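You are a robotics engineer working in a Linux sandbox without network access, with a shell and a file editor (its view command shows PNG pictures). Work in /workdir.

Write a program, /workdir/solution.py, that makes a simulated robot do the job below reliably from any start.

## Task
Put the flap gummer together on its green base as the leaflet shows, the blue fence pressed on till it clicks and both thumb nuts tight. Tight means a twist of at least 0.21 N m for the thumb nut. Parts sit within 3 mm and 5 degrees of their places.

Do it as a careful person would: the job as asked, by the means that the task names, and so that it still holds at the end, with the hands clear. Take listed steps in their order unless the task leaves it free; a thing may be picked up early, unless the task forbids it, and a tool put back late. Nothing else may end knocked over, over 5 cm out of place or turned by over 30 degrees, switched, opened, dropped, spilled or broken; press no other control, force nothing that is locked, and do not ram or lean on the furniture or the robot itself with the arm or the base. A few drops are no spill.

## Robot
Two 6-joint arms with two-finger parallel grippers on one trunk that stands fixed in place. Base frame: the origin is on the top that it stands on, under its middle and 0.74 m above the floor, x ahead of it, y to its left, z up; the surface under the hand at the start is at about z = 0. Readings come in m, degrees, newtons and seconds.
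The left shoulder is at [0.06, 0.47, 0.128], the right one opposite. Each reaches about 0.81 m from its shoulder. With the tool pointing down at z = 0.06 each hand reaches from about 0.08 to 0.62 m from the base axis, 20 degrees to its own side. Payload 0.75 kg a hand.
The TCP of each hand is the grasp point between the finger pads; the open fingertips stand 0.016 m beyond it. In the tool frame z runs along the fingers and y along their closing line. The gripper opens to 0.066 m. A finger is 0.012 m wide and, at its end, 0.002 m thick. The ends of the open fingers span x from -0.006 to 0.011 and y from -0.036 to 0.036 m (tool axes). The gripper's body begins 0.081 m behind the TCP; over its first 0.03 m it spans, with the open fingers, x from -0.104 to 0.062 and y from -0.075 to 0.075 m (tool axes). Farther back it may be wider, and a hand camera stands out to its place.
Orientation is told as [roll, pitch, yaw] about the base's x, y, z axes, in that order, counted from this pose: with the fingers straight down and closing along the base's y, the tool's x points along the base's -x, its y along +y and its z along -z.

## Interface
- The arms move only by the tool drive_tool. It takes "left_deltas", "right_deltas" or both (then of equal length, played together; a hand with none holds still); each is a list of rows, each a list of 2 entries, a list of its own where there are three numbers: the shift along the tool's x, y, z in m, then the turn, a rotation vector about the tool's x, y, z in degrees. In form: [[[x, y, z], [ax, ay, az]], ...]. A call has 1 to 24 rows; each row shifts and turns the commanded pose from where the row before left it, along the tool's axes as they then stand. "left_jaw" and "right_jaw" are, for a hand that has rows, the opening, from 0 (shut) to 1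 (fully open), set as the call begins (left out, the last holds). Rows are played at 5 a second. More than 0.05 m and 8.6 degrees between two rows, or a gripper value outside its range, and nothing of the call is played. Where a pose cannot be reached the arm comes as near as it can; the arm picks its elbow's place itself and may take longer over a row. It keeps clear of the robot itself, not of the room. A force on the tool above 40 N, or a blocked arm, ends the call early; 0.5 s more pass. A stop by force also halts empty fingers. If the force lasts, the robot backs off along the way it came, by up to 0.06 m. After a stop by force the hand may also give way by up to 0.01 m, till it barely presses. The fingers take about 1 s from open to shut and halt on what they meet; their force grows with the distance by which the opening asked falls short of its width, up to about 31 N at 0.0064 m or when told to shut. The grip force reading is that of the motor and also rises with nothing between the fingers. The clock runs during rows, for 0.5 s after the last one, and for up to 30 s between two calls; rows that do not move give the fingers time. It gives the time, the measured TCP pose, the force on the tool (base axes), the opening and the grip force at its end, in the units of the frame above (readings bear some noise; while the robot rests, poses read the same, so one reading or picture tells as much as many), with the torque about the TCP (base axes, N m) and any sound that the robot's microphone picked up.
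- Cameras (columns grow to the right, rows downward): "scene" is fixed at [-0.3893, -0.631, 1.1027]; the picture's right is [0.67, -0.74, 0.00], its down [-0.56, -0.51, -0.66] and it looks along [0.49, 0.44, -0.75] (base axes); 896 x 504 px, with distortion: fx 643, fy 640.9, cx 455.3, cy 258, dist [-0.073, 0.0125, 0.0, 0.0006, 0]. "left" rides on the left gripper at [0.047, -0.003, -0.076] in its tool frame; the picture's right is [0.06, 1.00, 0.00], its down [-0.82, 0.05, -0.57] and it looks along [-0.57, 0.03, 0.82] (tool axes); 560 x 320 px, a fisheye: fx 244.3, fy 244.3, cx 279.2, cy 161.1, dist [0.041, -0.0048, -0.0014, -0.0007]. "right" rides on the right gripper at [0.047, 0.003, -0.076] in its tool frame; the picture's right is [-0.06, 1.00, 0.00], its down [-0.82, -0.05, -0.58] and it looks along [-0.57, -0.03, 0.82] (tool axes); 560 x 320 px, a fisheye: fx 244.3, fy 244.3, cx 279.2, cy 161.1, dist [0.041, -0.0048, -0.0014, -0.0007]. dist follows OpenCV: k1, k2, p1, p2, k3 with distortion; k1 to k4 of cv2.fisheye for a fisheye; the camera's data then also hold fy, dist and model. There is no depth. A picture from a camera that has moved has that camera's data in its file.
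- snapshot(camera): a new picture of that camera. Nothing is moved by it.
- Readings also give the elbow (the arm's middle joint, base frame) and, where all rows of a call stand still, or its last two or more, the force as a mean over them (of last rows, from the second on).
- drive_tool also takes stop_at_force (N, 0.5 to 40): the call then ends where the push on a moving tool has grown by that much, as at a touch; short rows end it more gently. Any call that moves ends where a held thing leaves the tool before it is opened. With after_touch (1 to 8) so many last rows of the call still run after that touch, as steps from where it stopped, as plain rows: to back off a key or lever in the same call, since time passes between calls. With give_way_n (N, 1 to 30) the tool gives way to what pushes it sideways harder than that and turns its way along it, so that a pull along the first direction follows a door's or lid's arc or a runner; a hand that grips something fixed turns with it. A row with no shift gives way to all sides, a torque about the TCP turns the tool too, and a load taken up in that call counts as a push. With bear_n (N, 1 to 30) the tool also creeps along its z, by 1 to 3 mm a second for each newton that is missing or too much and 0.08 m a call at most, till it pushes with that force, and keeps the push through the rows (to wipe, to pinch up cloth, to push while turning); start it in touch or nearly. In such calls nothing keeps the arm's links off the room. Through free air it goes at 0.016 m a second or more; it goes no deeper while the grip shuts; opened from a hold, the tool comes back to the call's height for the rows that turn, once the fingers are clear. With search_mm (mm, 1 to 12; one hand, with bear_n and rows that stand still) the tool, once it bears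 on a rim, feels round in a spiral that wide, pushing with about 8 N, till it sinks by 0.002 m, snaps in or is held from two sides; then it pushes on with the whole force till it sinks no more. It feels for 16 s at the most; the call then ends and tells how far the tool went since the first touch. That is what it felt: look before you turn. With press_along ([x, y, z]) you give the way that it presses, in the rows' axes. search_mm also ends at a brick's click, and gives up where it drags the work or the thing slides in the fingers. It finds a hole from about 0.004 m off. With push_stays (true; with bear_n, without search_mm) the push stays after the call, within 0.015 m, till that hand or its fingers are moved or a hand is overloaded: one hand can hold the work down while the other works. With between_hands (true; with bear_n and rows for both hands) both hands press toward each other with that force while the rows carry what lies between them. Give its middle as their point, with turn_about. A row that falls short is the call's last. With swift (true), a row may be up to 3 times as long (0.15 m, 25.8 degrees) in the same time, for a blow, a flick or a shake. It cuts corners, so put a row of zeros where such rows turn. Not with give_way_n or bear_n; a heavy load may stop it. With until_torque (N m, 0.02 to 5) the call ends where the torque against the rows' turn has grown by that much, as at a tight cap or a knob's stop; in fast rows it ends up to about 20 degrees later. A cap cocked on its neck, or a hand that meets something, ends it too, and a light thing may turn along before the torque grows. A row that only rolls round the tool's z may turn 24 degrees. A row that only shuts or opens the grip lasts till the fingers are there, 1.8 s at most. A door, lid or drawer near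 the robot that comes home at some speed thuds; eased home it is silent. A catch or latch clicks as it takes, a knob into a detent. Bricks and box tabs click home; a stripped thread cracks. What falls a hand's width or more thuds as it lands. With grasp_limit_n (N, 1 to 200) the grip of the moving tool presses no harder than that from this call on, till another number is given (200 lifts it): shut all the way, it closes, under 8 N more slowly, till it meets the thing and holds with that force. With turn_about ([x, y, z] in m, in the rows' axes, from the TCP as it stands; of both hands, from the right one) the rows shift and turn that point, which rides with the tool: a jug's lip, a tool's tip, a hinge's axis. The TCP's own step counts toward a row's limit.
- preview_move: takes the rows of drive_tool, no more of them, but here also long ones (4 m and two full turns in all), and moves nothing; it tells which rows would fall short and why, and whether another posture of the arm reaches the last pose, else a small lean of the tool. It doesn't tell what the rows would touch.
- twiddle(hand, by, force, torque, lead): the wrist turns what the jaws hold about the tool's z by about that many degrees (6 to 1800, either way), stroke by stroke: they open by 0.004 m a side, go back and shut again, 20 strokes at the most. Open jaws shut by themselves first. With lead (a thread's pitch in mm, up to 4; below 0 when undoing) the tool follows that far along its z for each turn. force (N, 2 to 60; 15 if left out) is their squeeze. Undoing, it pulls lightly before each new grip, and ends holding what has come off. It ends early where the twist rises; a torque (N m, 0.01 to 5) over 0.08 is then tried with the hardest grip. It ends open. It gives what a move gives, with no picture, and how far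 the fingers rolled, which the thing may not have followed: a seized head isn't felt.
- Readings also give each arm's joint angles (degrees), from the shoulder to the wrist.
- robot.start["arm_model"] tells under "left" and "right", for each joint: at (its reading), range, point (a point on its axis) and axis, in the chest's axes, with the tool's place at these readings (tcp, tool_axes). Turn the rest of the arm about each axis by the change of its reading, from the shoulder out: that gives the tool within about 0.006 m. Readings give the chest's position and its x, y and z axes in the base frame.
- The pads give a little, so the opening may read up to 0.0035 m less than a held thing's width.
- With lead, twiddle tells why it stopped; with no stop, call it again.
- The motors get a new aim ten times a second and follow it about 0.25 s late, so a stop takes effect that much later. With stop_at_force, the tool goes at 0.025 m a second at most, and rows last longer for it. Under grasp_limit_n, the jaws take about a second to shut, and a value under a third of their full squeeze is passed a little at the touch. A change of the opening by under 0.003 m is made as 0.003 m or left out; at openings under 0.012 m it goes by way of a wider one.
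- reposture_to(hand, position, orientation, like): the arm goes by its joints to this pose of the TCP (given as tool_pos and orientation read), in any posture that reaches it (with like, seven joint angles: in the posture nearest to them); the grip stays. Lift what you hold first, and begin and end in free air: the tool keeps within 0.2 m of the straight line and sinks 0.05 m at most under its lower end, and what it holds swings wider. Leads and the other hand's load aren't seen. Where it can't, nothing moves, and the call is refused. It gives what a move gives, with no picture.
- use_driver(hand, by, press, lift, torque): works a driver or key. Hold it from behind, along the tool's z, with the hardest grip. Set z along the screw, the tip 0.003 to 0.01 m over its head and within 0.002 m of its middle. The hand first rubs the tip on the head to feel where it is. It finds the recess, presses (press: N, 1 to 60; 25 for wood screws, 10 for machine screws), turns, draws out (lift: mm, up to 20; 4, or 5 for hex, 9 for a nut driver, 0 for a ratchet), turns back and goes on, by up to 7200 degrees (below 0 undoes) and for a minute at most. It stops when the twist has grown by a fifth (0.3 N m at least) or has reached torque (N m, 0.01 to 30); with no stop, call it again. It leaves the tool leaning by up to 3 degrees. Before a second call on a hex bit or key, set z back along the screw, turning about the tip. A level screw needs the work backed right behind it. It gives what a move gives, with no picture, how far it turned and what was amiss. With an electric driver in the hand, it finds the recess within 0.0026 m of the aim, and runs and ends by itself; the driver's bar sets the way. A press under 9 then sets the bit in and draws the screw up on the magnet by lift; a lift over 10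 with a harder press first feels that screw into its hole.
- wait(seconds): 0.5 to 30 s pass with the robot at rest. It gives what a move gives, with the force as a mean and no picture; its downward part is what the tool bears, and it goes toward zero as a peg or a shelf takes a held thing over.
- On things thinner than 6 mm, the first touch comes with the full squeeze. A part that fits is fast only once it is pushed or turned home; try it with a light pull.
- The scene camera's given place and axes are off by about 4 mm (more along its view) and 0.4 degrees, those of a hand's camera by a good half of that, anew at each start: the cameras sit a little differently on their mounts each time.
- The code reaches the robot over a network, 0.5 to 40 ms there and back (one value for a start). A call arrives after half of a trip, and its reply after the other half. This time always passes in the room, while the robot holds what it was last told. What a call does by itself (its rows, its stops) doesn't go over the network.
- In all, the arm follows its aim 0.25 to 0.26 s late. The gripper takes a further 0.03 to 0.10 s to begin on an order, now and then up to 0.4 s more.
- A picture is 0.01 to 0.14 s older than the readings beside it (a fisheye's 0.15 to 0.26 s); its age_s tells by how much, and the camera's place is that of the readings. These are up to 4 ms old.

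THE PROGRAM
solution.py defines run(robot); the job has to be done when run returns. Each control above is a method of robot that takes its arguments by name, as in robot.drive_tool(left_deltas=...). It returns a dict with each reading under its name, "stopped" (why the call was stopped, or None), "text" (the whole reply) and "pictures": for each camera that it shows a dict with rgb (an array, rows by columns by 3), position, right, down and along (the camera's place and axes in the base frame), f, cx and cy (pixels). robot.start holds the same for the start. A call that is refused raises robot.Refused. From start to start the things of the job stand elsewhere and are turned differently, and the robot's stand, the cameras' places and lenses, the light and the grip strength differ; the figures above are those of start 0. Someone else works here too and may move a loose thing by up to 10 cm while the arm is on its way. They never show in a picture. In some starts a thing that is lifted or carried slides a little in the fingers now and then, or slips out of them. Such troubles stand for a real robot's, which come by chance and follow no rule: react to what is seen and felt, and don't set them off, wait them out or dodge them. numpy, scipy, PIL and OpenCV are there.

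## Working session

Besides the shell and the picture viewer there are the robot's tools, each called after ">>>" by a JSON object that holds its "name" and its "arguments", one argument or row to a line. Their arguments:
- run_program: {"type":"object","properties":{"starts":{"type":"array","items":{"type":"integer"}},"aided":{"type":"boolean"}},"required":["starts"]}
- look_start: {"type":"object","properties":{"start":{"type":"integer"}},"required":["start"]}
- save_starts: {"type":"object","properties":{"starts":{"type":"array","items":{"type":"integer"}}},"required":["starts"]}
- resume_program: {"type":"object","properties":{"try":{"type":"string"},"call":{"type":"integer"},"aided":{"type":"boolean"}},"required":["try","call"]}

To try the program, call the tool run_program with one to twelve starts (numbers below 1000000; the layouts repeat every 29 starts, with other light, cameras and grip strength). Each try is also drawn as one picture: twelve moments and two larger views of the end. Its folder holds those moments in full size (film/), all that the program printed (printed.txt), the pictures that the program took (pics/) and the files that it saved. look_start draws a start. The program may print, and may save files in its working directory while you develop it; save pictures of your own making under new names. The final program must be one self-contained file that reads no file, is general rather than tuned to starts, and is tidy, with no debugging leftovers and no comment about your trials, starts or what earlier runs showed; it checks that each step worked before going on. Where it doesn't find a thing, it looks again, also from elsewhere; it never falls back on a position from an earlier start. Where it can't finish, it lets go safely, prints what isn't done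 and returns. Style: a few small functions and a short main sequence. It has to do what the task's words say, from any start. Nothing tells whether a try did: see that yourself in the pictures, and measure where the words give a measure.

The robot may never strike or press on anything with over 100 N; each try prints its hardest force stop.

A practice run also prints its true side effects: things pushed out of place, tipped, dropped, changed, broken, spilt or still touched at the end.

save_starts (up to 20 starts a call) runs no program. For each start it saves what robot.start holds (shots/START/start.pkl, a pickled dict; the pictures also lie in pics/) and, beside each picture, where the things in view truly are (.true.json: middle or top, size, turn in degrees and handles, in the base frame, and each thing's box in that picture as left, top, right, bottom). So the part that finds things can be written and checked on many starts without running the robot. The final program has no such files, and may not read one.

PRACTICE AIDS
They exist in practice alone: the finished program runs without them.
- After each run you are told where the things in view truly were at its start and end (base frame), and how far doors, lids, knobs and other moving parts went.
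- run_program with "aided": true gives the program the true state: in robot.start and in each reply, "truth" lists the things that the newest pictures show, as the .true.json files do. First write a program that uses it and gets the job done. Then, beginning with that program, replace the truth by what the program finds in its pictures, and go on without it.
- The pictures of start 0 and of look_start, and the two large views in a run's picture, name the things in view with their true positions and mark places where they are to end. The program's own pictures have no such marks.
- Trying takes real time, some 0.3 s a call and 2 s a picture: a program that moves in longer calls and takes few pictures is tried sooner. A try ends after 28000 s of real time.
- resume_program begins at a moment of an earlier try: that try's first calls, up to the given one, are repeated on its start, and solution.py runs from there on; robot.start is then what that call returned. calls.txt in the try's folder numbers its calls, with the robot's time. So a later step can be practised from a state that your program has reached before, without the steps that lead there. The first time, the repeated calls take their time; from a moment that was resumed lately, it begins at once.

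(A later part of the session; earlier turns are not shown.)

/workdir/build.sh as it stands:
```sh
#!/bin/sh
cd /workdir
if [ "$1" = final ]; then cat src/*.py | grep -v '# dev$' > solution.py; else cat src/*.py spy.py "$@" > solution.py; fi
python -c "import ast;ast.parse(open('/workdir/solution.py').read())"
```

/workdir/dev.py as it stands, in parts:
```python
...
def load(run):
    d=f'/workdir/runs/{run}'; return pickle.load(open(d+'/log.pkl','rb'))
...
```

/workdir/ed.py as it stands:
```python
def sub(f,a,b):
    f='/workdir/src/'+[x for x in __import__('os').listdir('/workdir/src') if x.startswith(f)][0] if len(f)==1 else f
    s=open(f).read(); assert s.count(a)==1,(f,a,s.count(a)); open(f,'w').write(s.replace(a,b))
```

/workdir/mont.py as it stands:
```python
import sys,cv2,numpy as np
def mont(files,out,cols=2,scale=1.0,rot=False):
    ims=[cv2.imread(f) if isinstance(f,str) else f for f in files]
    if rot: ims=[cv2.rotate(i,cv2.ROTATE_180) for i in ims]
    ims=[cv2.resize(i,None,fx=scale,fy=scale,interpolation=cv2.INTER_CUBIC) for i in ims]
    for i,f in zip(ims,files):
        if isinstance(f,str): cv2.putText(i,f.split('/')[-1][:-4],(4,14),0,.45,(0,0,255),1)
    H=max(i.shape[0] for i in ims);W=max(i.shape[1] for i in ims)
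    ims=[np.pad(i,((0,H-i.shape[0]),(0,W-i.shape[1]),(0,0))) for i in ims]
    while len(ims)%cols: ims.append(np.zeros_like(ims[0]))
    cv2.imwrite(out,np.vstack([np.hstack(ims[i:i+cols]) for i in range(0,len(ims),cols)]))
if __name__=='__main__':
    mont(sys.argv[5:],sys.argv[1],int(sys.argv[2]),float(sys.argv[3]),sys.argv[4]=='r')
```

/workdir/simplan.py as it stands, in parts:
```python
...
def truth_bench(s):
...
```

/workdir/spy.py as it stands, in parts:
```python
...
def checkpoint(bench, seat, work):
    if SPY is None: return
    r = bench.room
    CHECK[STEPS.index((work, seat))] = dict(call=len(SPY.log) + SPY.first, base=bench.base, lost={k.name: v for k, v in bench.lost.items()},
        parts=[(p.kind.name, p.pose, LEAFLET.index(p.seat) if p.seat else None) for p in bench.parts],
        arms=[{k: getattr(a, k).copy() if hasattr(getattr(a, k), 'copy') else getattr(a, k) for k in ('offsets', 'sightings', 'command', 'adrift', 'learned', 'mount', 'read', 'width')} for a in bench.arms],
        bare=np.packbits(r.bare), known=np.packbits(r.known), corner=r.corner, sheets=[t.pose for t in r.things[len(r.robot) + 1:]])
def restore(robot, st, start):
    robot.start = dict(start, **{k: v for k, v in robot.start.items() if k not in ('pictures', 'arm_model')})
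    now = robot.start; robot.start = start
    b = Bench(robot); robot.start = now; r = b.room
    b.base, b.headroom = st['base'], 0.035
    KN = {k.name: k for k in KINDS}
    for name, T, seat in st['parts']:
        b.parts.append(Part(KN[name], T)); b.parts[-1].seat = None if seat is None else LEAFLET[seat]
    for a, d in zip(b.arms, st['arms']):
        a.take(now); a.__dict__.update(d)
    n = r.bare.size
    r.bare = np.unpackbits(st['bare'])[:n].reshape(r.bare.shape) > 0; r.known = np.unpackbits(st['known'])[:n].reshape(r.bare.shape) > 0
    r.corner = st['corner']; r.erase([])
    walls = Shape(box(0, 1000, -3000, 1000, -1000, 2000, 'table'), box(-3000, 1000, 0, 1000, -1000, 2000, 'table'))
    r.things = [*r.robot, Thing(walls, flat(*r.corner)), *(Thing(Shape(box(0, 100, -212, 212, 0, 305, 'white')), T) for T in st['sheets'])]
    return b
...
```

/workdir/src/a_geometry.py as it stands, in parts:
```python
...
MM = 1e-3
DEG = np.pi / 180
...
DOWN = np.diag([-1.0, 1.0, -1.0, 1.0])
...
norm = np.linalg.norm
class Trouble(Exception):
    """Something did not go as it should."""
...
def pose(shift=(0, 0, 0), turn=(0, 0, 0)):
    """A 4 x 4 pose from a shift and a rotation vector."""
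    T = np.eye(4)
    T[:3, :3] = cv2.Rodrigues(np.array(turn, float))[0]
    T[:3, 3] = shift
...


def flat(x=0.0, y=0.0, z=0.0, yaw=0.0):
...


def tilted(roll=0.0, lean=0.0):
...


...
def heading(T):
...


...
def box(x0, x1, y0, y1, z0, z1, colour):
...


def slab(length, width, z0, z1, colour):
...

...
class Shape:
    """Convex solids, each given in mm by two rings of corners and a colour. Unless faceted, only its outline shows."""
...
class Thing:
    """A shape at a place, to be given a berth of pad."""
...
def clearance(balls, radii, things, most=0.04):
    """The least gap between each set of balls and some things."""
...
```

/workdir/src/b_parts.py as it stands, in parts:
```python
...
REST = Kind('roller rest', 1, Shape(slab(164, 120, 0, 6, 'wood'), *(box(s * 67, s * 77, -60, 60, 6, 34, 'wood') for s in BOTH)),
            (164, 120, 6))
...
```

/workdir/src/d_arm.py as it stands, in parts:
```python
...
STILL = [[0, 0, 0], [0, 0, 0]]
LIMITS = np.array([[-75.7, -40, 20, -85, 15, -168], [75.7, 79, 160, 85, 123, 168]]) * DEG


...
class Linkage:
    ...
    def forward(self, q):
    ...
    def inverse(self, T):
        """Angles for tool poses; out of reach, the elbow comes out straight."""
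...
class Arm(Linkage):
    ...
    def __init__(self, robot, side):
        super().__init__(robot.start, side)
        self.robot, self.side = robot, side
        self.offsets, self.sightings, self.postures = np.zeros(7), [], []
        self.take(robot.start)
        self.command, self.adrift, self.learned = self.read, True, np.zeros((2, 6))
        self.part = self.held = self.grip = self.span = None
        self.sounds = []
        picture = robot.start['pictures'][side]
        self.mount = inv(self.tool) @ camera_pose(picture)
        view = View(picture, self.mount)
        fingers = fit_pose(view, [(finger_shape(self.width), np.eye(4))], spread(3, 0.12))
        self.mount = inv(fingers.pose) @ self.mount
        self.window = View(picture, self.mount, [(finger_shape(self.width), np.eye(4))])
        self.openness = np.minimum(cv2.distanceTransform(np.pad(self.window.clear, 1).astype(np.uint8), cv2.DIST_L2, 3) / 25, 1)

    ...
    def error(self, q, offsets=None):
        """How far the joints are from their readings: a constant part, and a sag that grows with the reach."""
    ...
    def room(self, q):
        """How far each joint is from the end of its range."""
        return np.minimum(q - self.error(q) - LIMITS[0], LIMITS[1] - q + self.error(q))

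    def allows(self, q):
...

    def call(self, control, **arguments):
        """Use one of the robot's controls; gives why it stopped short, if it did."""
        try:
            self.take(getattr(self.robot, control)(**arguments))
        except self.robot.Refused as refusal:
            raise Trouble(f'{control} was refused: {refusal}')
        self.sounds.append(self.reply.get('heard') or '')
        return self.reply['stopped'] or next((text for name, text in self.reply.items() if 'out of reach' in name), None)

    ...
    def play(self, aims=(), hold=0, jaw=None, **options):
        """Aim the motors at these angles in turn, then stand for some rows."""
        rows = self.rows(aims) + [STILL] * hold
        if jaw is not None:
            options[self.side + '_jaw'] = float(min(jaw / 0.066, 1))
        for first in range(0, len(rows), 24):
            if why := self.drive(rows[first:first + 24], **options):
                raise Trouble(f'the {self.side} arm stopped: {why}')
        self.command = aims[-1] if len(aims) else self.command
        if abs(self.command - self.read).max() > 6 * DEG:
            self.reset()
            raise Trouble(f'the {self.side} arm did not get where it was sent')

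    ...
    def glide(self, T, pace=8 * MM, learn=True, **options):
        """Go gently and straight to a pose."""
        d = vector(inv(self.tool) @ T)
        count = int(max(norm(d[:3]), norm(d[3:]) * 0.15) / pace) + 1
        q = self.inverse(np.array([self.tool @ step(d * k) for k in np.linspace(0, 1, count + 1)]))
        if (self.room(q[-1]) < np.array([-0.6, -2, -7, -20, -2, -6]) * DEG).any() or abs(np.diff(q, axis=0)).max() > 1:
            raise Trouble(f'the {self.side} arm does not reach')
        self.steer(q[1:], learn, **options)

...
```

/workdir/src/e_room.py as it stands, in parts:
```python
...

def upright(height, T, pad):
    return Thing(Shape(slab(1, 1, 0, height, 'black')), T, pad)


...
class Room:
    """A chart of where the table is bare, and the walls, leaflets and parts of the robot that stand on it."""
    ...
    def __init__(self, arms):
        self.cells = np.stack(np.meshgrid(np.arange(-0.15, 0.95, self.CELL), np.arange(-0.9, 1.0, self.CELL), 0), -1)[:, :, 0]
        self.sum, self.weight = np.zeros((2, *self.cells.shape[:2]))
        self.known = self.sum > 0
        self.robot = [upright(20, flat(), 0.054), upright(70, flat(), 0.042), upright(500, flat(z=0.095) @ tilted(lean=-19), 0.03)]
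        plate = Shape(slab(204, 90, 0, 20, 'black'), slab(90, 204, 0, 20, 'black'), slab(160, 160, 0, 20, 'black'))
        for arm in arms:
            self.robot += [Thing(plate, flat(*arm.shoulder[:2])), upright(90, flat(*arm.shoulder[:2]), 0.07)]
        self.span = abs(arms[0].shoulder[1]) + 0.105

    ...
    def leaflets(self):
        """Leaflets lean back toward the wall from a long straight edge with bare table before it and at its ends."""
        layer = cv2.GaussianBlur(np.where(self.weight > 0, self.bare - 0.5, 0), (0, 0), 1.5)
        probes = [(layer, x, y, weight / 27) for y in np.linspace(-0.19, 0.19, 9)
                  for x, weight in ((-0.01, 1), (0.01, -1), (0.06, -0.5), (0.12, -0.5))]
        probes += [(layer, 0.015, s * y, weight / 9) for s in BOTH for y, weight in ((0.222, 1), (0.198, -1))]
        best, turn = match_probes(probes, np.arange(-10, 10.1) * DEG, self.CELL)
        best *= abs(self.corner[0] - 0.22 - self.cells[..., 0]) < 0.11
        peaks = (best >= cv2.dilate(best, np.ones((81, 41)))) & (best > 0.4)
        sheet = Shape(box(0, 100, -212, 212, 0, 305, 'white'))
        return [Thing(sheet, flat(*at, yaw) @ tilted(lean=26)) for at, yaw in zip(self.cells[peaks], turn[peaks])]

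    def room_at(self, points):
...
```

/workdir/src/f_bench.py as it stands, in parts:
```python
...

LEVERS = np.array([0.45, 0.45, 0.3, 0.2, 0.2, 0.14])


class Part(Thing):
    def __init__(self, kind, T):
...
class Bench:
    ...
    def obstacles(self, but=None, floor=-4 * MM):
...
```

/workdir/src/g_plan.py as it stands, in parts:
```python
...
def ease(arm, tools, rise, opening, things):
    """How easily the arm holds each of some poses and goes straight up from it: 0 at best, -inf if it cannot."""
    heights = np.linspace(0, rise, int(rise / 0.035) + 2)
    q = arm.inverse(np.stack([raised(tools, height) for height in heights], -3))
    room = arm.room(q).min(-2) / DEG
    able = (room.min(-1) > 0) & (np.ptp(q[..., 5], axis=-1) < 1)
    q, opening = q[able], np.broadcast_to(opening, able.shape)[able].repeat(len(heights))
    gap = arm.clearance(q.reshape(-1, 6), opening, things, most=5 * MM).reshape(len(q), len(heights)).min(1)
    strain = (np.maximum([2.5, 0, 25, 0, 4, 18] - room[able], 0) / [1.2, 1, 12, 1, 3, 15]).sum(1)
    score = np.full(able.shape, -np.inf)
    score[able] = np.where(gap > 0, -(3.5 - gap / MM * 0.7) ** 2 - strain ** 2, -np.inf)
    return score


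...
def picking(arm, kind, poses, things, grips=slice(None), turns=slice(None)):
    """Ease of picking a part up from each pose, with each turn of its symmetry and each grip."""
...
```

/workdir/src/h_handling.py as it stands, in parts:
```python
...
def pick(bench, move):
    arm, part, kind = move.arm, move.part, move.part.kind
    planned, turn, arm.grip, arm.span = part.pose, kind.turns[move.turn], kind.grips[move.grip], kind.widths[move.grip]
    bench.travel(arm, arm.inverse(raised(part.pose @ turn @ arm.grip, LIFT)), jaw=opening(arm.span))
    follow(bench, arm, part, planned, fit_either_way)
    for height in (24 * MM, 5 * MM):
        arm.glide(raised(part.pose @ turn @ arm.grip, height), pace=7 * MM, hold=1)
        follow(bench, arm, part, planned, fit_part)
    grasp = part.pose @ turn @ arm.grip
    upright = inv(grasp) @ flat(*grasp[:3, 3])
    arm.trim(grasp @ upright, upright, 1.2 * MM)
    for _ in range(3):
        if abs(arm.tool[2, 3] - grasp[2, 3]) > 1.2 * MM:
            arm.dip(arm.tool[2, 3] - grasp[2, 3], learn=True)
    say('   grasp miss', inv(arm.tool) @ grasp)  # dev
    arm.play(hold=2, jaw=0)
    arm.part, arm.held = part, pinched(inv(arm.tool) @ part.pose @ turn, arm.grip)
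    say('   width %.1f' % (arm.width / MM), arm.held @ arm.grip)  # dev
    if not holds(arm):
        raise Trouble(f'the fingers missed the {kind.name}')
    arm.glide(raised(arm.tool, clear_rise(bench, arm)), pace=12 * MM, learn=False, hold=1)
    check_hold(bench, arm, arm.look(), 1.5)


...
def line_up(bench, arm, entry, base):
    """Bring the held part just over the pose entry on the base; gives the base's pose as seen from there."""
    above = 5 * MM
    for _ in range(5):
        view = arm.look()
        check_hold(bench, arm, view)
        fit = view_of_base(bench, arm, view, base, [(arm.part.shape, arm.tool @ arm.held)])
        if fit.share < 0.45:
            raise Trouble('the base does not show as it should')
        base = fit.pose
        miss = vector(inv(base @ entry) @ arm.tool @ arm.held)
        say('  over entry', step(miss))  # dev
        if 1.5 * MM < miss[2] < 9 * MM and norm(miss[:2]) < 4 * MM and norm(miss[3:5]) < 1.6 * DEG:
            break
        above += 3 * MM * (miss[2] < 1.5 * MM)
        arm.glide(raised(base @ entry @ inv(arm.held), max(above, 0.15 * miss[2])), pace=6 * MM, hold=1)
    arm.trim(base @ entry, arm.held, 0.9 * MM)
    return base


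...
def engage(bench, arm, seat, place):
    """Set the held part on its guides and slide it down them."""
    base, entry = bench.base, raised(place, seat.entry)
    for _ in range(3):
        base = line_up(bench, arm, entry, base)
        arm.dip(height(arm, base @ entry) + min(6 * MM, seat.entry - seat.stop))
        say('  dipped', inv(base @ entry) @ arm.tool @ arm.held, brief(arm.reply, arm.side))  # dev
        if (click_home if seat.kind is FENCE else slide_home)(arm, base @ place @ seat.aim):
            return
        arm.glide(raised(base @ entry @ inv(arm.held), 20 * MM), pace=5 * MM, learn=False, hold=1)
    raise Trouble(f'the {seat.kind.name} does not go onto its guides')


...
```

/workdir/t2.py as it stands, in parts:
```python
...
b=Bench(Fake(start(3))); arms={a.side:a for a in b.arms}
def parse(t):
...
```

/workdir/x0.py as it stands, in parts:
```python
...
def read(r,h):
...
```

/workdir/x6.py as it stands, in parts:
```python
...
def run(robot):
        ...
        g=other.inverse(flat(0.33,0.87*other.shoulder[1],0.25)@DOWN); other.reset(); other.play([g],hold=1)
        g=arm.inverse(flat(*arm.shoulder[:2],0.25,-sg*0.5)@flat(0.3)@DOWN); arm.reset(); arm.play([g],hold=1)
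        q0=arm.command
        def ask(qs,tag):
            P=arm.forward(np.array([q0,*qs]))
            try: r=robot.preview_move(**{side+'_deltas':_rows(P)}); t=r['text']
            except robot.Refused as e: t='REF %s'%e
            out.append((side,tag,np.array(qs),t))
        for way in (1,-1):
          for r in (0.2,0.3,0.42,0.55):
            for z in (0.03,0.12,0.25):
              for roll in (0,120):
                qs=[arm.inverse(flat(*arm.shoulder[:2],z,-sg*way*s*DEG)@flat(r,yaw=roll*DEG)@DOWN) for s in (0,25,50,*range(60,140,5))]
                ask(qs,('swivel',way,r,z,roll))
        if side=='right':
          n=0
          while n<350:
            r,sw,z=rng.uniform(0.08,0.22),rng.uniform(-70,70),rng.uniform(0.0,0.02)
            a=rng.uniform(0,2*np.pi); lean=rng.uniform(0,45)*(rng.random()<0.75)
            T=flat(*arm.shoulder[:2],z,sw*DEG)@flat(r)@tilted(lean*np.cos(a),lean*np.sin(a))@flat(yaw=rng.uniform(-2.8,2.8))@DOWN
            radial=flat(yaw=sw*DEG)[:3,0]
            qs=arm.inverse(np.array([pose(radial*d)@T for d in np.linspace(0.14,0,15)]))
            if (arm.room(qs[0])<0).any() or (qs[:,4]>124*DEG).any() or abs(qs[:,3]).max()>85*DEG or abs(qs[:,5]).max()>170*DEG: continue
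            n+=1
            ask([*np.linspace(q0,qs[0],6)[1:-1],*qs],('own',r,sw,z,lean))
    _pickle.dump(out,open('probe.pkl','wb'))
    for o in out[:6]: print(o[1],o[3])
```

```bash
cd /workdir && cat > t3.py <<'E'
from t2 import *
arm=arms['right']; S=[]
for side,tag,qs,t in out:
    if tag[0]!='own': continue
    p=parse(t)
    if p and p[0]<=5: print('early',tag,p); continue
    if p:
        i=p[0]-1; f=np.clip(p[2]/0.01,0,1); q=qs[i]+(qs[i-1]-qs[i])*f
    else: q=qs[-1]
    S.append((bool(p),q,p))
Q=np.array([s[1] for s in S]); hit=np.array([s[0] for s in S])
T=arm.forward(Q); loc=(np.r_[arm.shoulder[:2],0.06]-T[:,:3,3])[:,None]@T[:,:3,:3]
gap=arm.clearance(Q,0.066,b.room.robot,most=0.1)/MM
if __name__=='__main__':
  print('gap at boundary',np.percentile(gap[hit],[0,5,25,50,75,90,95,99,100]).round(), 'free',np.percentile(gap[~hit],[0,5,25,50]).round())
  for i in np.argsort(-gap*hit)[:40]:
    print(round(gap[i]),(Q[i]/DEG).round(),'r %.0f'%(norm(T[i,:2,3]-arm.shoulder[:2])/MM),(loc[i,0]/MM).round(),S[i][2][2:])
E
python t3.py
```

```text
early ('own', 0.0904213978952522, -60.3273704974385, 0.0017983753327474327, 23.301374648235562) (5, "the arm would meet the robot's body", 0.043, 9.0)
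early ('own', 0.21597277117212893, -68.97608276476409, 0.008709888990401938, 4.8467293057499035) (5, "the arm would meet the robot's body", 0.02, 5.0)
early ('own', 0.13173111492680206, -51.78045924899961, 0.009135686184067291, 26.77898136430283) (5, "the arm would meet the robot's body", 0.025, 15.0)
early ('own', 0.15479624624131783, -67.16311269677398, 0.01892820115380113, 24.905515976361606) (5, "the arm would meet the robot's body", 0.048, 4.0)
early ('own', 0.08031446023558228, 26.08205569523156, 0.01730717530182348, 39.360752958808554) (5, "the arm would meet the robot's body", 0.045, 36.0)
early ('own', 0.09460377372205216, -61.512283171741984, 0.006269939313887377, 17.658508983534592) (5, "the arm would meet the robot's body", 0.031, 16.0)
early ('own', 0.09174198111545771, -62.11198787872918, 0.0006079565285097655, 11.496786582093087) (5, "the arm would meet the robot's body", 0.014, 2.0)
early ('own', 0.20749142160340622, -59.87518636255068, 0.01317996299162048, 26.198494018319867) (5, "the arm would meet the robot's body", 0.04, 5.0)
early ('own', 0.09681984336777329, -66.69340828875906, 0.012024124195470892, 2.35993175113916) (5, "the arm would meet the robot's body", 0.014, 3.0)
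early ('own', 0.10535217209377026, -55.43027165072401, 0.0024143120603962467, 37.414530592307166) (5, "the arm would meet the robot's body", 0.022, 10.0)
early ('own', 0.09978954118200226, -66.20290676655996, 0.01949633381707119, 2.3313125913064425) (5, "the arm would meet the robot's body", 0.01, 1.0)
early ('own', 0.18205265868803794, -68.22659571620464, 0.012970750291098525, 0.0) (5, "the arm would meet the robot's body", 0.017, 4.0)
early ('own', 0.08503506496108736, -68.70176841750828, 0.007334918165393826, 22.66327505623872) (5, "the arm would meet the robot's body", 0.035, 5.0)
early ('own', 0.15325257617686838, -62.15700686791314, 0.0017614797129929306, 32.216293355852734) (5, "the arm would meet the robot's body", 0.059, 11.0)
gap at boundary [-13.   3.  19.  28.  32.  36.  39.  45. 100.] free [-4. 10. 32. 44.]
100 [-66.  29. 100.   8.  67. -70.] r 330 [158. 290.  41.] (0.004, 0.0)
66 [ 77.  -2. 139. -15.  32.  68.] r 234 [ 140. -171.  -88.] (0.01, 0.0)
46 [ -66.    2.  136.    0.   36. -152.] r 231 [-198.  105.  -73.] (0.007, 0.0)
43 [ 77.   8. 144. -61.  49.  87.] r 224 [ 189.  -50. -118.] (0.006, 0.0)
43 [ -37.   -5.  144.   10.   30. -117.] r 211 [-53. 190. -89.] (0.011, 0.0)
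43 [-53.  -5. 146.  24.  34. -26.] r 194 [182.  -6. -85.] (0.007, 0.0)
42 [-38.   5. 143.  45.  42.  61.] r 208 [ -79. -178.  -95.] (0.006, 0.0)
42 [ 14.  -9. 147.  12.  24.  96.] r 217 [ -62. -182. -108.] (0.006, 0.0)
41 [-64.  -5. 147.  33.  27.  87.] r 214 [-106. -157. -110.] (0.011, 0.0)
41 [-39.   2. 143.  37.  47. -38.] r 185 [176. -32. -69.] (0.012, 0.0)
40 [ 43.  -5. 147.  22.  30. -26.] r 192 [178.  -0. -94.] (0.008, 0.0)
39 [ -66.   -3.  144.   41.   37. -115.] r 215 [ 77. 180. -99.] (0.008, 0.0)
39 [ -1.  12. 138.  42.  57.  60.] r 192 [ -84. -171.  -58.] (0.005, 0.0)
39 [-12.  -3. 141.  16.  41.  50.] r 194 [  67. -179.  -59.] (0.004, 0.0)
39 [ 12.  -8. 147. -37.  35. -84.] r 204 [-112.  146.  -97.] (0.01, 0.0)
39 [ 38.  -4. 145.  27.  28.  70.] r 217 [ -34. -193. -106.] (0.004, 0.0)
38 [  1.  -8. 151. -57.  24. 117.] r 220 [ 102. -145. -137.] (0.014, 0.0)
37 [ -6.  -3. 145. -41.  35. 119.] r 214 [  61. -185. -101.] (0.01, 0.0)
37 [  3.   5. 139.  34.  50.  98.] r 193 [-151. -117.  -56.] (0.007, 0.0)
37 [-23.  -5. 144.  31.  38.  69.] r 205 [ -55. -184.  -82.] (0.008, 0.0)
36 [-36.  -3. 143.   3.  40. -23.] r 175 [166.  58. -56.] (0.011, 0.0)
36 [ 32.   1. 139.   0.  40. -96.] r 196 [-19. 195. -56.] (0.009, 0.0)
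36 [ -4.   2. 139.   2.  28. 153.] r 237 [-203.  -89. -100.] (0.006, 0.0)
36 [ -22.    2.  140.  -29.   42. -108.] r 202 [-159.  117.  -68.] (0.007, 0.0)
36 [-34.  10. 136.  30.  53. 113.] r 195 [-176.  -93.  -41.] (0.009, 0.0)
36 [ -6.  -8. 145. -13.  39.  -1.] r 179 [165.  51. -64.] (0.005, 0.0)
36 [-16.  -4. 144.   0.  40.  13.] r 172 [168. -37. -57.] (0.011, 0.0)
36 [-35.  -0. 140.  15.  26. 139.] r 242 [-201.  -92. -109.] (0.009, 0.0)
36 [ -15.    2.  141.   28.   42. -151.] r 195 [-87. 170. -67.] (0.007, 0.0)
36 [ 30.  -8. 145.   2.  38.  13.] r 178 [167. -45. -62.] (0.006, 0.0)
35 [ -7.  -7. 145.   8.  38. -22.] r 177 [168.  38. -64.] (0.011, 0.0)
35 [-34.   5. 140.  39.  54.  11.] r 194 [  86. -169.  -59.] (0.005, 0.0)
35 [ -34.   17.  133.  -44.   56. -135.] r 223 [-218.  -37.  -66.] (0.003, 0.0)
35 [ -4.  -6. 146. -10.  27.  90.] r 205 [  38. -184.  -98.] (0.014, 0.0)
35 [ -8.  -5. 144.   0.  41. -26.] r 170 [153.  76. -54.] (0.007, 0.0)
34 [-55.  -3. 142.  11.  46.  -3.] r 167 [166. -34. -42.] (0.004, 0.0)
34 [-55.  -6. 148.  11.  21.  93.] r 215 [ -50. -183. -115.] (0.011, 0.0)
34 [ -24.    0.  140.  -13.   43. -104.] r 188 [-97. 162. -50.] (0.006, 0.0)
34 [-18.  -1. 139.   1.  42.  93.] r 193 [ -13. -193.  -50.] (0.011, 0.0)
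34 [-43.  -5. 142. -13.  39. 137.] r 195 [ -97. -163.  -64.] (0.01, 0.0)
```

```bash
cd /workdir && cat > t4.py <<'E'
from t3 import *
from scipy.optimize import minimize
ok=(Q[:,0]>-64.5*DEG)&(Q[:,0]<75.5*DEG)
def things(x):
    sh=flat(*arm.shoulder[:2])
    return [upright(x[0],sh,x[1]*MM), Thing(Shape(slab(x[2],x[2],0,x[3],'black')),sh,x[4]*MM)]
def gaps(x,w=0.066): return arm.clearance(Q,w,things(x),most=0.2)/MM
def cost(x,w=0.066):
    g=gaps(x,w); return (np.log1p((g[hit&ok]/4)**2).sum()+np.log1p((np.minimum(g[~hit&ok],0)/4)**2).sum())
for w in (0.066,0.03):
  for x0 in ([90,100,160,20,20],[120,90,200,20,10],[60,110,100,20,60]):
    r=minimize(cost,x0,args=(w,),method='Powell',options=dict(maxfev=600)); g=gaps(r.x,w)
    print(w,r.x.round(),round(r.fun),np.percentile(g[hit&ok],[0,5,25,50,75,90,95,99,100]).round(),np.percentile(g[~hit&ok],[0,5,25]).round())
for h in (60,90,120,150):
    g=arm.clearance(Q,0.066,[upright(h,flat(*arm.shoulder[:2]),0)],most=0.3)/MM
    print(h,np.percentile(g[hit&ok],[0,5,25,50,75,90,95,99,100]).round(),np.percentile(g[~hit&ok],[0,5,25]).round())
E
python t4.py | grep -v early
```

```text
0.066 [ 26. 120. 141.  74.  16.] 197 [-29. -15.  -4.  -0.   3.   6.   7.   9.  10.] [-20. -10.  11.]
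0.066 [ 26. 121. 178.  -9.  10.] 206 [-30. -16.  -5.   0.   3.   5.   6.   8.  10.] [-21. -11.  11.]
0.066 [ 26. 119.  90.  49.  58.] 191 [-29. -14.  -4.   0.   3.   6.   7.   9.  11.] [-19.  -9.  11.]
0.03 [ 12. 129.  15.  20.  20.] 229 [-36. -15.  -5.   0.   3.   7.  10.  12.  15.] [-26. -10.   9.]
0.03 [ 39.  82. 941.   0.  -2.] 39 [-5. -3. -1.  0.  1.  2.  4.  5.  5.] [-3. -3. -1.]
0.03 [ 15. 126. 116.  68.  34.] 221 [-33. -15.  -4.  -0.   4.   7.   9.  14.  17.] [-24.  -9.  10.]
60 [ 69.  90. 105. 111. 115. 117. 119. 123. 124.] [ 78.  99. 120.]
90 [ 57.  79. 101. 107. 112. 115. 117. 120. 122.] [ 66.  90. 114.]
120 [ 54.  75. 100. 106. 111. 115. 116. 120. 121.] [ 63.  83. 110.]
150 [ 54.  74.  99. 106. 111. 115. 116. 120. 121.] [ 63.  83. 109.]
```

```bash
cd /workdir && python - <<'E'
s=open('x6.py').read()
a=s.index('        for way in (1,-1):'); b=s.index('    _pickle.dump')
s=s[:a]+'''        n=0
        while n<170:
            r,sw,z=rng.uniform(0.04,0.16),rng.uniform(-60,85)*sg,rng.uniform(0.0,0.02)+rng.uniform(0,0.2)*(rng.random()<0.3)
            a=rng.uniform(0,2*np.pi); lean=rng.uniform(0,54)*(rng.random()<0.8)
            T=flat(0,0,z,sw*DEG)@flat(r)@tilted(lean*np.cos(a),lean*np.sin(a))@flat(yaw=rng.uniform(-np.pi,np.pi))@DOWN
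            qs=arm.inverse(np.array([flat(d)@T for d in np.linspace(0.14,0,15)]))
            if (arm.room(qs)<0).any() or abs(np.diff(qs,axis=0)).max()>1: continue
            gap=arm.clearance(qs,0.066,Room([arm,other]).robot,most=0.1)
            if gap[0]<0.04 or gap[-1]>0.01: continue
            n+=1
            ask([*np.linspace(q0,qs[0],6)[1:-1],*qs],('own',r,sw,z,lean))
'''+s[b:]
s=s.replace("        n=0\n","        n=0; body=Room([arm,other]).robot\n").replace("0.066,Room([arm,other]).robot","0.066,body")
open('x7.py','w').write(s)
E
./build.sh x7.py
```

```text
(no output)
```

>>> {"name": "run_program", "arguments": {
  "starts": [3],
  "aided": true
}}

```text
start 3: the program ran to its end; ended at 23 s after 348 calls; force stops 0; side effects: none; picture: runs/027_start3/film.png
truly, at the start (base frame, m): paste pan middle [0.431, 0.348, 0.011], turned -67.0 degrees; bearing block middle [0.368, -0.224, 0.018], turned 123.0 degrees; bearing block middle [0.307, -0.134, 0.018], turned 129.0 degrees; bearing block middle [0.369, 0.199, 0.018], turned -146.0 degrees; bearing block middle [0.368, -0.285, 0.018], turned 97.0 degrees; gumming roller middle [0.254, 0.321, 0.03], turned -91.0 degrees; rubber roller middle [0.305, 0.503, 0.018], turned -4.0 degrees; feed board middle [0.07, 0.273, 0.01], turned -94.0 degrees; delivery board middle [0.476, 0.543, 0.005], turned 35.0 degrees; bearing cap middle [0.218, -0.157, 0.008], turned 69.0 degrees; bearing cap middle [0.451, -0.166, 0.008], turned 110.0 degrees; tie bar middle [0.599, 0.271, 0.005], turned -157.0 degrees; paper fence middle [0.118, -0.234, 0.008], turned -157.0 degrees; thumb nut middle [0.482, -0.092, 0.008], turned -122.0 degrees; thumb nut middle [0.467, 0.034, 0.008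], turned -174.0 degrees; letter e block middle [0.377, -0.505, 0.012], turned -92.0 degrees
truly, at the end (base frame, m): paste pan middle [0.431, 0.348, 0.011], turned -67.0 degrees; bearing block middle [0.368, -0.224, 0.018], turned 123.0 degrees; bearing block middle [0.307, -0.134, 0.018], turned 129.0 degrees; bearing block middle [0.369, 0.199, 0.018], turned -146.0 degrees; bearing block middle [0.368, -0.285, 0.018], turned 97.0 degrees; gumming roller middle [0.254, 0.321, 0.03], turned -91.0 degrees; rubber roller middle [0.305, 0.503, 0.018], turned -4.0 degrees; feed board middle [0.07, 0.273, 0.01], turned -94.0 degrees; delivery board middle [0.476, 0.543, 0.005], turned 35.0 degrees; bearing cap middle [0.218, -0.157, 0.008], turned 69.0 degrees; bearing cap middle [0.451, -0.166, 0.008], turned 110.0 degrees; tie bar middle [0.599, 0.271, 0.005], turned -157.0 degrees; paper fence middle [0.118, -0.234, 0.008], turned -157.0 degrees; thumb nut middle [0.482, -0.092, 0.008], turned -122.0 degrees; thumb nut middle [0.467, 0.034, 0.008], turned -174.0 degrees; blue spacer middle [0.277, -0.365, 0.01], turned -89.0 degrees
('own', 0.10072779070352475, np.float64(53.837367426559055), 0.005900128856110389, 52.10825817490573) every row is in reach
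('own', 0.083348317021535, np.float64(63.114227300913385), 0.006893492986902585, 46.26135759315883) left hand would fall short: row 18, 19 (row 18: the arm would meet the robot's body; short by 0.005 m and 0.0 degrees; no clear posture reaches the last pose from here)
('own', 0.0761797764240059, np.float64(-9.89718031792409), 0.013440122549623583, 33.68250536382754) left hand would fall short: row 18, 19 (row 18: the arm would meet the robot's body; short by 0.006 m and 0.0 degrees; no clear posture reaches the last pose from here)
('own', 0.04320287338375535, np.float64(20.410744734185656), 0.002998413927388484, 50.372225274927146) left hand would fall short: row 18, 19 (row 18: the arm would meet the robot's body; short by 0.007 m and 0.0 degrees; no clear posture reaches the last pose from here)
('own', 0.1057205066239087, np.float64(-47.03539644666114), 0.008138286994013966, 51.2988877173704) left hand would fall short: row 19 (row 19: the arm would meet the robot's body; short by 0.004 m and 0.0 degrees; no clear posture reaches the last pose from here; it does with the tool turned by [-5.0, 12.0, -7.0] degrees about the base axes)
('own', 0.07283348454665756, np.float64(22.177529842213332), 0.015549372866603378, 35.33633156831172) every row is in reach
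```

```bash
cd /workdir && cat > t5.py <<'E'
from t2 import *
from scipy.optimize import minimize
out=pickle.load(open('runs/027_start3/probe.pkl','rb'))
D={}
for side,tag,qs,t in out:
    p=parse(t)
    if p and p[0]<=5: continue
    if p:
        i=p[0]-1; f=np.clip(p[2]/0.01,0,1); q=qs[i]+(qs[i-1]-qs[i])*f
    else: q=qs[-1]
    D.setdefault(side,[]).append((bool(p),q))
hit=np.concatenate([[h for h,q in D[s]] for s in D])
def gaps(th): return np.concatenate([arms[s].clearance(np.array([q for h,q in D[s]]),0.066,th,most=0.2) for s in D])/MM
def show(g): print(np.percentile(g[hit],[0,5,25,50,75,90,95,99,100]).round(),np.percentile(g[~hit],[0,5,25,50]).round(),hit.sum(),(~hit).sum())
show(gaps(b.room.robot))
def things(x): return [upright(x[0], flat(), x[1]*MM), upright(500, flat(x[2]*MM,z=0.095) @ tilted(lean=x[3]), x[4]*MM)]
def cost(x):
    g=gaps(things(x)); return np.log1p((g[hit]/4)**2).sum()+np.log1p((np.minimum(g[~hit],0)/4)**2).sum()
for x0 in ([50,60,0,-19,45],[90,50,0,-19,55]):
    r=minimize(cost,x0,method='Nelder-Mead',options=dict(maxfev=500)); print(r.x.round(),r.fun); show(gaps(things(r.x)))
E
python t5.py
```

```text
[-29. -13.  -5.  -2.   0.   2.   3.   5.   6.] [-25. -12.  -2.   4.] 171 169
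[ 36.  51.   0. -21.  21.] 126.49542516957119
[-27. -11.  -2.   1.   2.   3.   4.   5.   8.] [-22.  -9.   1.   6.] 171 169
[ 36.  51.   0. -33.  23.] 126.4954251695863
[-27. -11.  -2.   1.   2.   3.   4.   5.   8.] [-22.  -9.   1.   6.] 171 169
```

```bash
cd /workdir && tail -4 simplan.out | cut -c1-250; python - <<'E'
from ed import sub
sub('e','''        plate = Shape(slab(204, 90, 0, 20, 'black'), slab(90, 204, 0, 20, 'black'), slab(160, 160, 0, 20, 'black'))
        for arm in arms:
            self.robot += [Thing(plate, flat(*arm.shoulder[:2])), upright(90, flat(*arm.shoulder[:2]), 0.07)]
''','''        self.robot += [upright(26, flat(*arm.shoulder[:2]), 0.12) for arm in arms]
''')
sub('d','''LIMITS = np.array([[-75.7, -40, 20, -85, 15, -168], [75.7, 79, 160, 85, 123, 168]]) * DEG
''','''LIMITS = {'left': np.array([[-75.7, -40, 20, -85, 15, -168], [64.7, 79, 160, 85, 123, 168]]) * DEG,
          'right': np.array([[-64.7, -40, 20, -85, 15, -168], [75.7, 79, 160, 85, 123, 168]]) * DEG}
LEVERS = np.array([0.45, 0.45, 0.3, 0.2, 0.2, 0.14])
''')
sub('f','''LEVERS = np.array([0.45, 0.45, 0.3, 0.2, 0.2, 0.14])


''','')
sub('d','''        return np.minimum(q - self.error(q) - LIMITS[0], LIMITS[1] - q + self.error(q))
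''','''        read, (low, high) = q - self.error(q), LIMITS[self.side]
        return np.minimum(read - low, high - read)
''')
sub('d','''        self.offsets, self.sightings, self.postures = np.zeros(7), [], []
''','''        self.offsets, self.sightings, self.postures, self.setbacks = np.zeros(7), [], [], []
''')
sub('d','''    def call(self, control, **arguments):''','''    def setback(self, what):
        """A trouble for which the present posture may be to blame, so that others are preferred from now on."""
        self.setbacks.append(self.q)
        return Trouble(what)

    def call(self, control, **arguments):''')
sub('d','''                raise Trouble(f'the {self.side} arm stopped: {why}')
''','''                raise (Trouble if 'held thing' in why else self.setback)(f'the {self.side} arm stopped: {why}')
''')
sub('d','''            raise Trouble(f'the {self.side} arm did not get where it was sent')''','''            raise self.setback(f'the {self.side} arm did not get where it was sent')''')
sub('d','''            raise Trouble(f'the {self.side} arm does not reach')''','''            raise self.setback(f'the {self.side} arm does not reach')''')
sub('h','''        raise Trouble(f'the fingers missed the {kind.name}')''','''        raise arm.setback(f'the fingers missed the {kind.name}')''')
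sub('h','''    raise Trouble(f'the {seat.kind.name} does not go onto its guides')''','''    raise arm.setback(f'the {seat.kind.name} does not go onto its guides')''')
sub('h','''            raise Trouble('the base does not show as it should')''','''            raise arm.setback('the base does not show as it should')''')
sub('g','''    score = np.full(able.shape, -np.inf)
    score[able] = np.where(gap > 0, -(3.5 - gap / MM * 0.7) ** 2 - strain ** 2, -np.inf)
''','''    failed = sum(norm((q - posture) * LEVERS, axis=-1).min(1) < 0.05 for posture in arm.setbacks)
    score = np.full(able.shape, -np.inf)
    score[able] = np.where(gap > 0, -(3.5 - gap / MM * 0.7) ** 2 - strain ** 2 - 10 * failed, -np.inf)
''')
E
cat > t6.py <<'E'
from simplan import *
for s in map(int,sys.argv[1:]):
    b=truth_bench(s); fixed=[t for t in b.obstacles() if not isinstance(t,Part) or t.kind is REST]; out=[]
    for p in b.parts:
        if p.kind is REST: continue
        sc=[(picking(a,p.kind,p.pose[None],fixed)+p.kind.merit).max() for a in b.arms]
        if max(sc)<-9: out.append(f'{p.kind.name} {(p.middle/MM).round()} {heading(p.pose)/DEG:.0f}: {np.round(sc)}')
    print(s,'; '.join(out),flush=True)
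E
pkill -f simplan.py; (python t6.py $(seq 0 14) > o1 &  python t6.py $(seq 15 28) > o2; wait; cat o1 o2)
```

```text
25 45s e pan/l block/l(-3,20°,w18) block/r gum/l board/l board/l fence/r* fence/l block/l(-5,20°,w18) block/l*(-9,20°,w56) block/r rub/l g cap/r* g cap/l g cap/r(-5,20°,w18) e bar/l b nut/l* b nut/l b nut/r
26 41s fence/l*(-11,27°,w44) e pan/l block/l block/r gum/l board/l board/l fence/l block/r* block/l block/r rub/l g cap/l(-6,27°,w18) g cap/r e bar/l b nut/r* b nut/l b nut/r
27 32s e pan/l block/l block/r gum/l board/l board/l fence/r* fence/l block/l(-2,20°,w18) block/r rub/l g cap/r* g cap/l g cap/r(-5,27°,w18) e bar/l b nut/r* b nut/l b nut/r
28 59s e pan/l block/r* block/l block/r gum/l board/l board/l fence/r*(-10,20°,w14) fence/l block/r* block/l block/l*(-9,13°,w56) block/r rub/l(-5,27°,w36) g cap/r* g cap/l g cap/r e bar/l b nut/r* b nut/l b nut/r* b nut/r
0 
1 
2 paper fence [236.  72.   0.] 94: [-inf -inf]
3 feed board [ 70. 273.   0.] -94: [-inf -inf]
4 
5 
6 
7 
8 
9 paste pan [ 59. 133.   0.] 101: [-16. -inf]
10 rubber roller [551. 359.  18.] -174: [-inf -inf]
11 
12 
13 
14 paste pan [123. 103.   0.] 105: [-13. -16.]
15 
16 feed board [297. 510.   0.] 173: [-10. -inf]; tie bar [582. 244.   0.] -5: [-12. -inf]
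17 paste pan [112. 141.   0.] 101: [-13. -inf]; delivery board [635. 309.   0.] -173: [-19. -inf]
18 thumb nut [ -19. -187.    0.] 138: [-inf -14.]
19 rubber roller [359.  51.  32.] 10: [-10. -11.]
20 bearing block [   9. -193.    0.] 17: [-inf -10.]
21 
22 
23 
24 
25 
26 
27 
28 
```

```bash
cd /workdir && ./build.sh && python why.py 023_start10 9 && python - <<'E'
import pickle,cv2,numpy as np
from mont import mont
st,log=pickle.load(open('/workdir/runs/023_start10/log.pkl','rb'))
ims=[]
for n,(name,kw,r) in enumerate(log,1):
    if name=='snapshot':
        p=r['pictures'][kw['camera']]
        X=(np.array([.55,.35,0.02])-p['position']); d=np.linalg.norm(X)
        if X@p['along']/d>0.7 and d<0.42: ims.append((d,n,p['rgb'][::-1,::-1,::-1]))
print([(round(d,2),n) for d,n,_ in ims])
ims=sorted(ims,key=lambda t:t[0])
sel=[ims[i][2] for i in np.linspace(0,len(ims)-1,4).astype(int)]
sc=cv2.resize(st['pictures']['scene']['rgb'][...,::-1],(1120,630))
cv2.imwrite('v/b.png',np.vstack([np.hstack(sel[:2]),np.hstack(sel[2:]),sc]))
E
```

```text
corner [0.7   0.745] sheets [(array([ 0.42, -0.46]), -2), (array([0.49, 0.13]), 2)]
   0 rubber roller [555.8 355.1 18.1 | 0.1 -1.1 7.0]
left [-0.5  0.2 -0.2 -0.2 -0.6  0.5 -0.1] all -inf none -0.0
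   blocked by 7 None [0.49 0.13 0.  ] -inf
right [ 0.3  0.  -0.  -2.7  1.9  1.8 -0. ] all -inf none -inf
[(np.float64(0.42), 29), (np.float64(0.26), 89), (np.float64(0.26), 97), (np.float64(0.34), 182), (np.float64(0.33), 184), (np.float64(0.34), 191), (np.float64(0.37), 216), (np.float64(0.37), 226), (np.float64(0.32), 354), (np.float64(0.34), 358), (np.float64(0.35), 360), (np.float64(0.34), 364), (np.float64(0.32), 369), (np.float64(0.34), 371), (np.float64(0.41), 375)]
```

View /workdir/v/b.png

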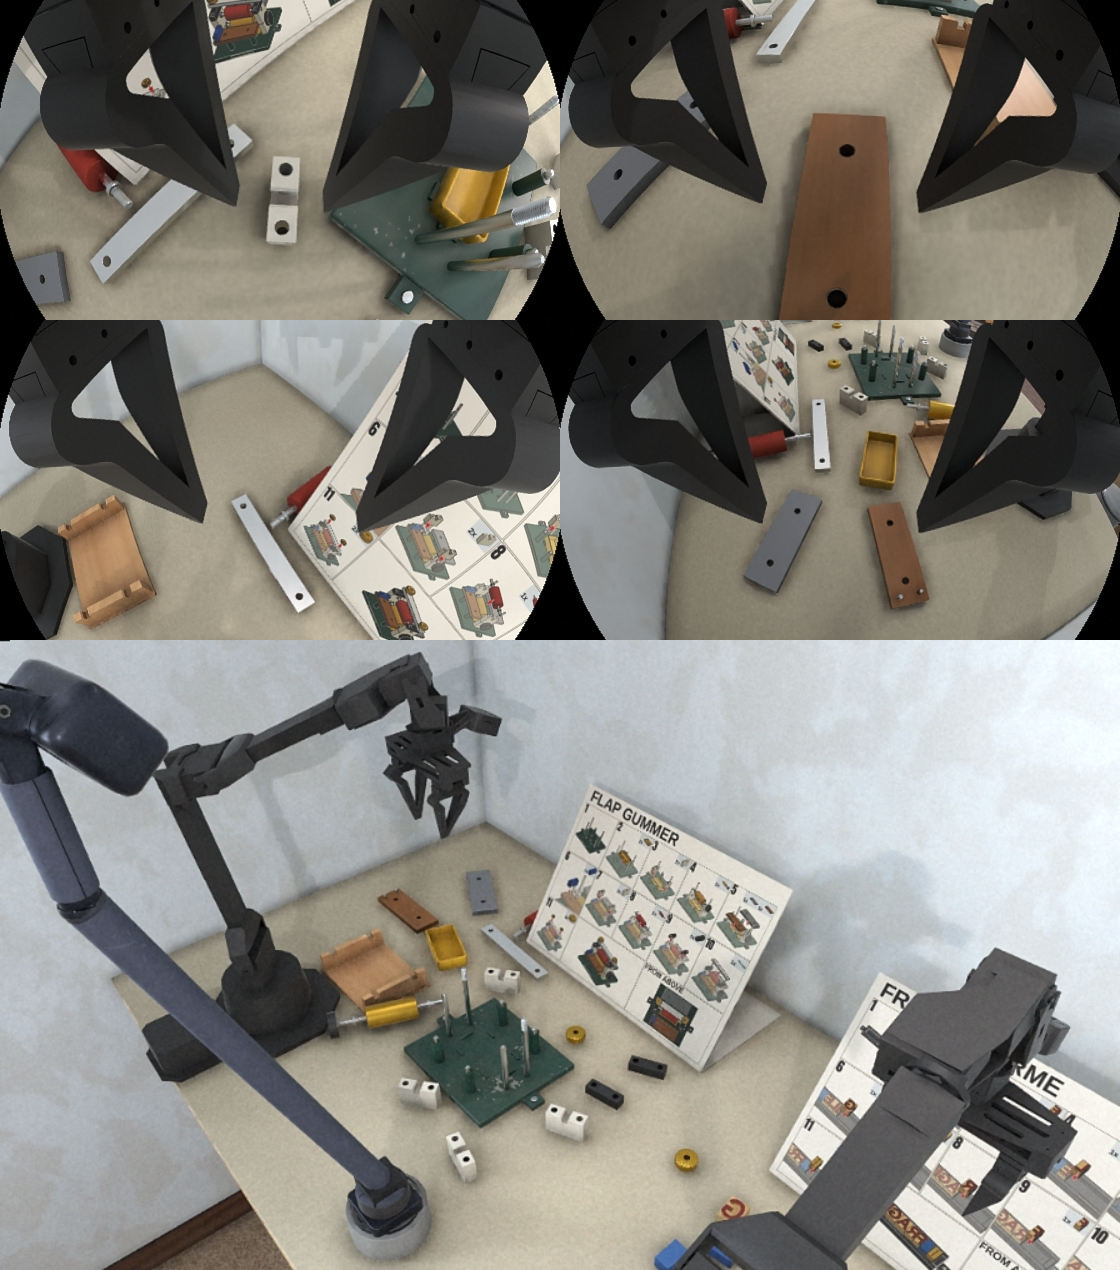

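```bash
cd /workdir && python - <<'E'
from ed import sub
sub('e','''        sheet = Shape(box(0, 100, -212, 212, 0, 305, 'white'))
        return [Thing(sheet, flat(*at, yaw) @ tilted(lean=26)) for at, yaw in zip(self.cells[peaks], turn[peaks])]
''','''        return [Thing(shape, flat(*at, yaw) @ T) for at, yaw in zip(self.cells[peaks], turn[peaks]) for shape, T in STAND]
''')
sub('e','''def upright(height, T, pad):''','''STAND = [(Shape(box(0, 14, -212, 212, 0, 305, 'white')), tilted(lean=26)), (Shape(box(0, 140, -212, 212, -20, 1, 'white')), flat())]


def upright(height, T, pad):''')
s=open('spy.py').read()
s=s.replace("sheets=[t.pose for t in r.things[len(r.robot) + 1:]])","sheets=[t.pose for t in r.things[len(r.robot) + 1::2]])")
s=s.replace("*(Thing(Shape(box(0, 100, -212, 212, 0, 305, 'white')), T) for T in st['sheets'])]","*(Thing(shape, T @ tilted(lean=-26) @ S) for T in st['sheets'] for shape, S in STAND)]")
open('spy.py','w').write(s)
E
./build.sh; python why.py 023_start10 9; python why.py 025_start23 6
```

```text
corner [0.7   0.745] sheets [(array([ 0.42, -0.46]), -2), (array([ 0.42, -0.46]), -2), (array([0.49, 0.13]), 2), (array([0.49, 0.13]), 2)]
   0 rubber roller [555.8 355.1 18.1 | 0.1 -1.1 7.0]
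left [-0.5  0.2 -0.2 -0.2 -0.6  0.5 -0.1] all -inf none -0.0
   blocked by 8 None [0.49 0.13 0.  ] -inf
right [ 0.3  0.  -0.  -2.7  1.9  1.8 -0. ] all -inf none -inf
corner [0.705 0.595] sheets [(array([ 0.43, -0.61]), -2), (array([ 0.43, -0.61]), -2), (array([0.505, 0.005]), -1), (array([0.505, 0.005]), -1)]
   0 paper fence [144.9 -353.1 0.0 | 0.0 0.0 32.0]
left [-0.2  0.3  0.4  0.6 -1.3  1.5  0.3] all -inf none -inf
right [ 0.9  0.7 -0.7 -2.5 -0.7  2.7 -0.2] all -1.2 none -0.8
```

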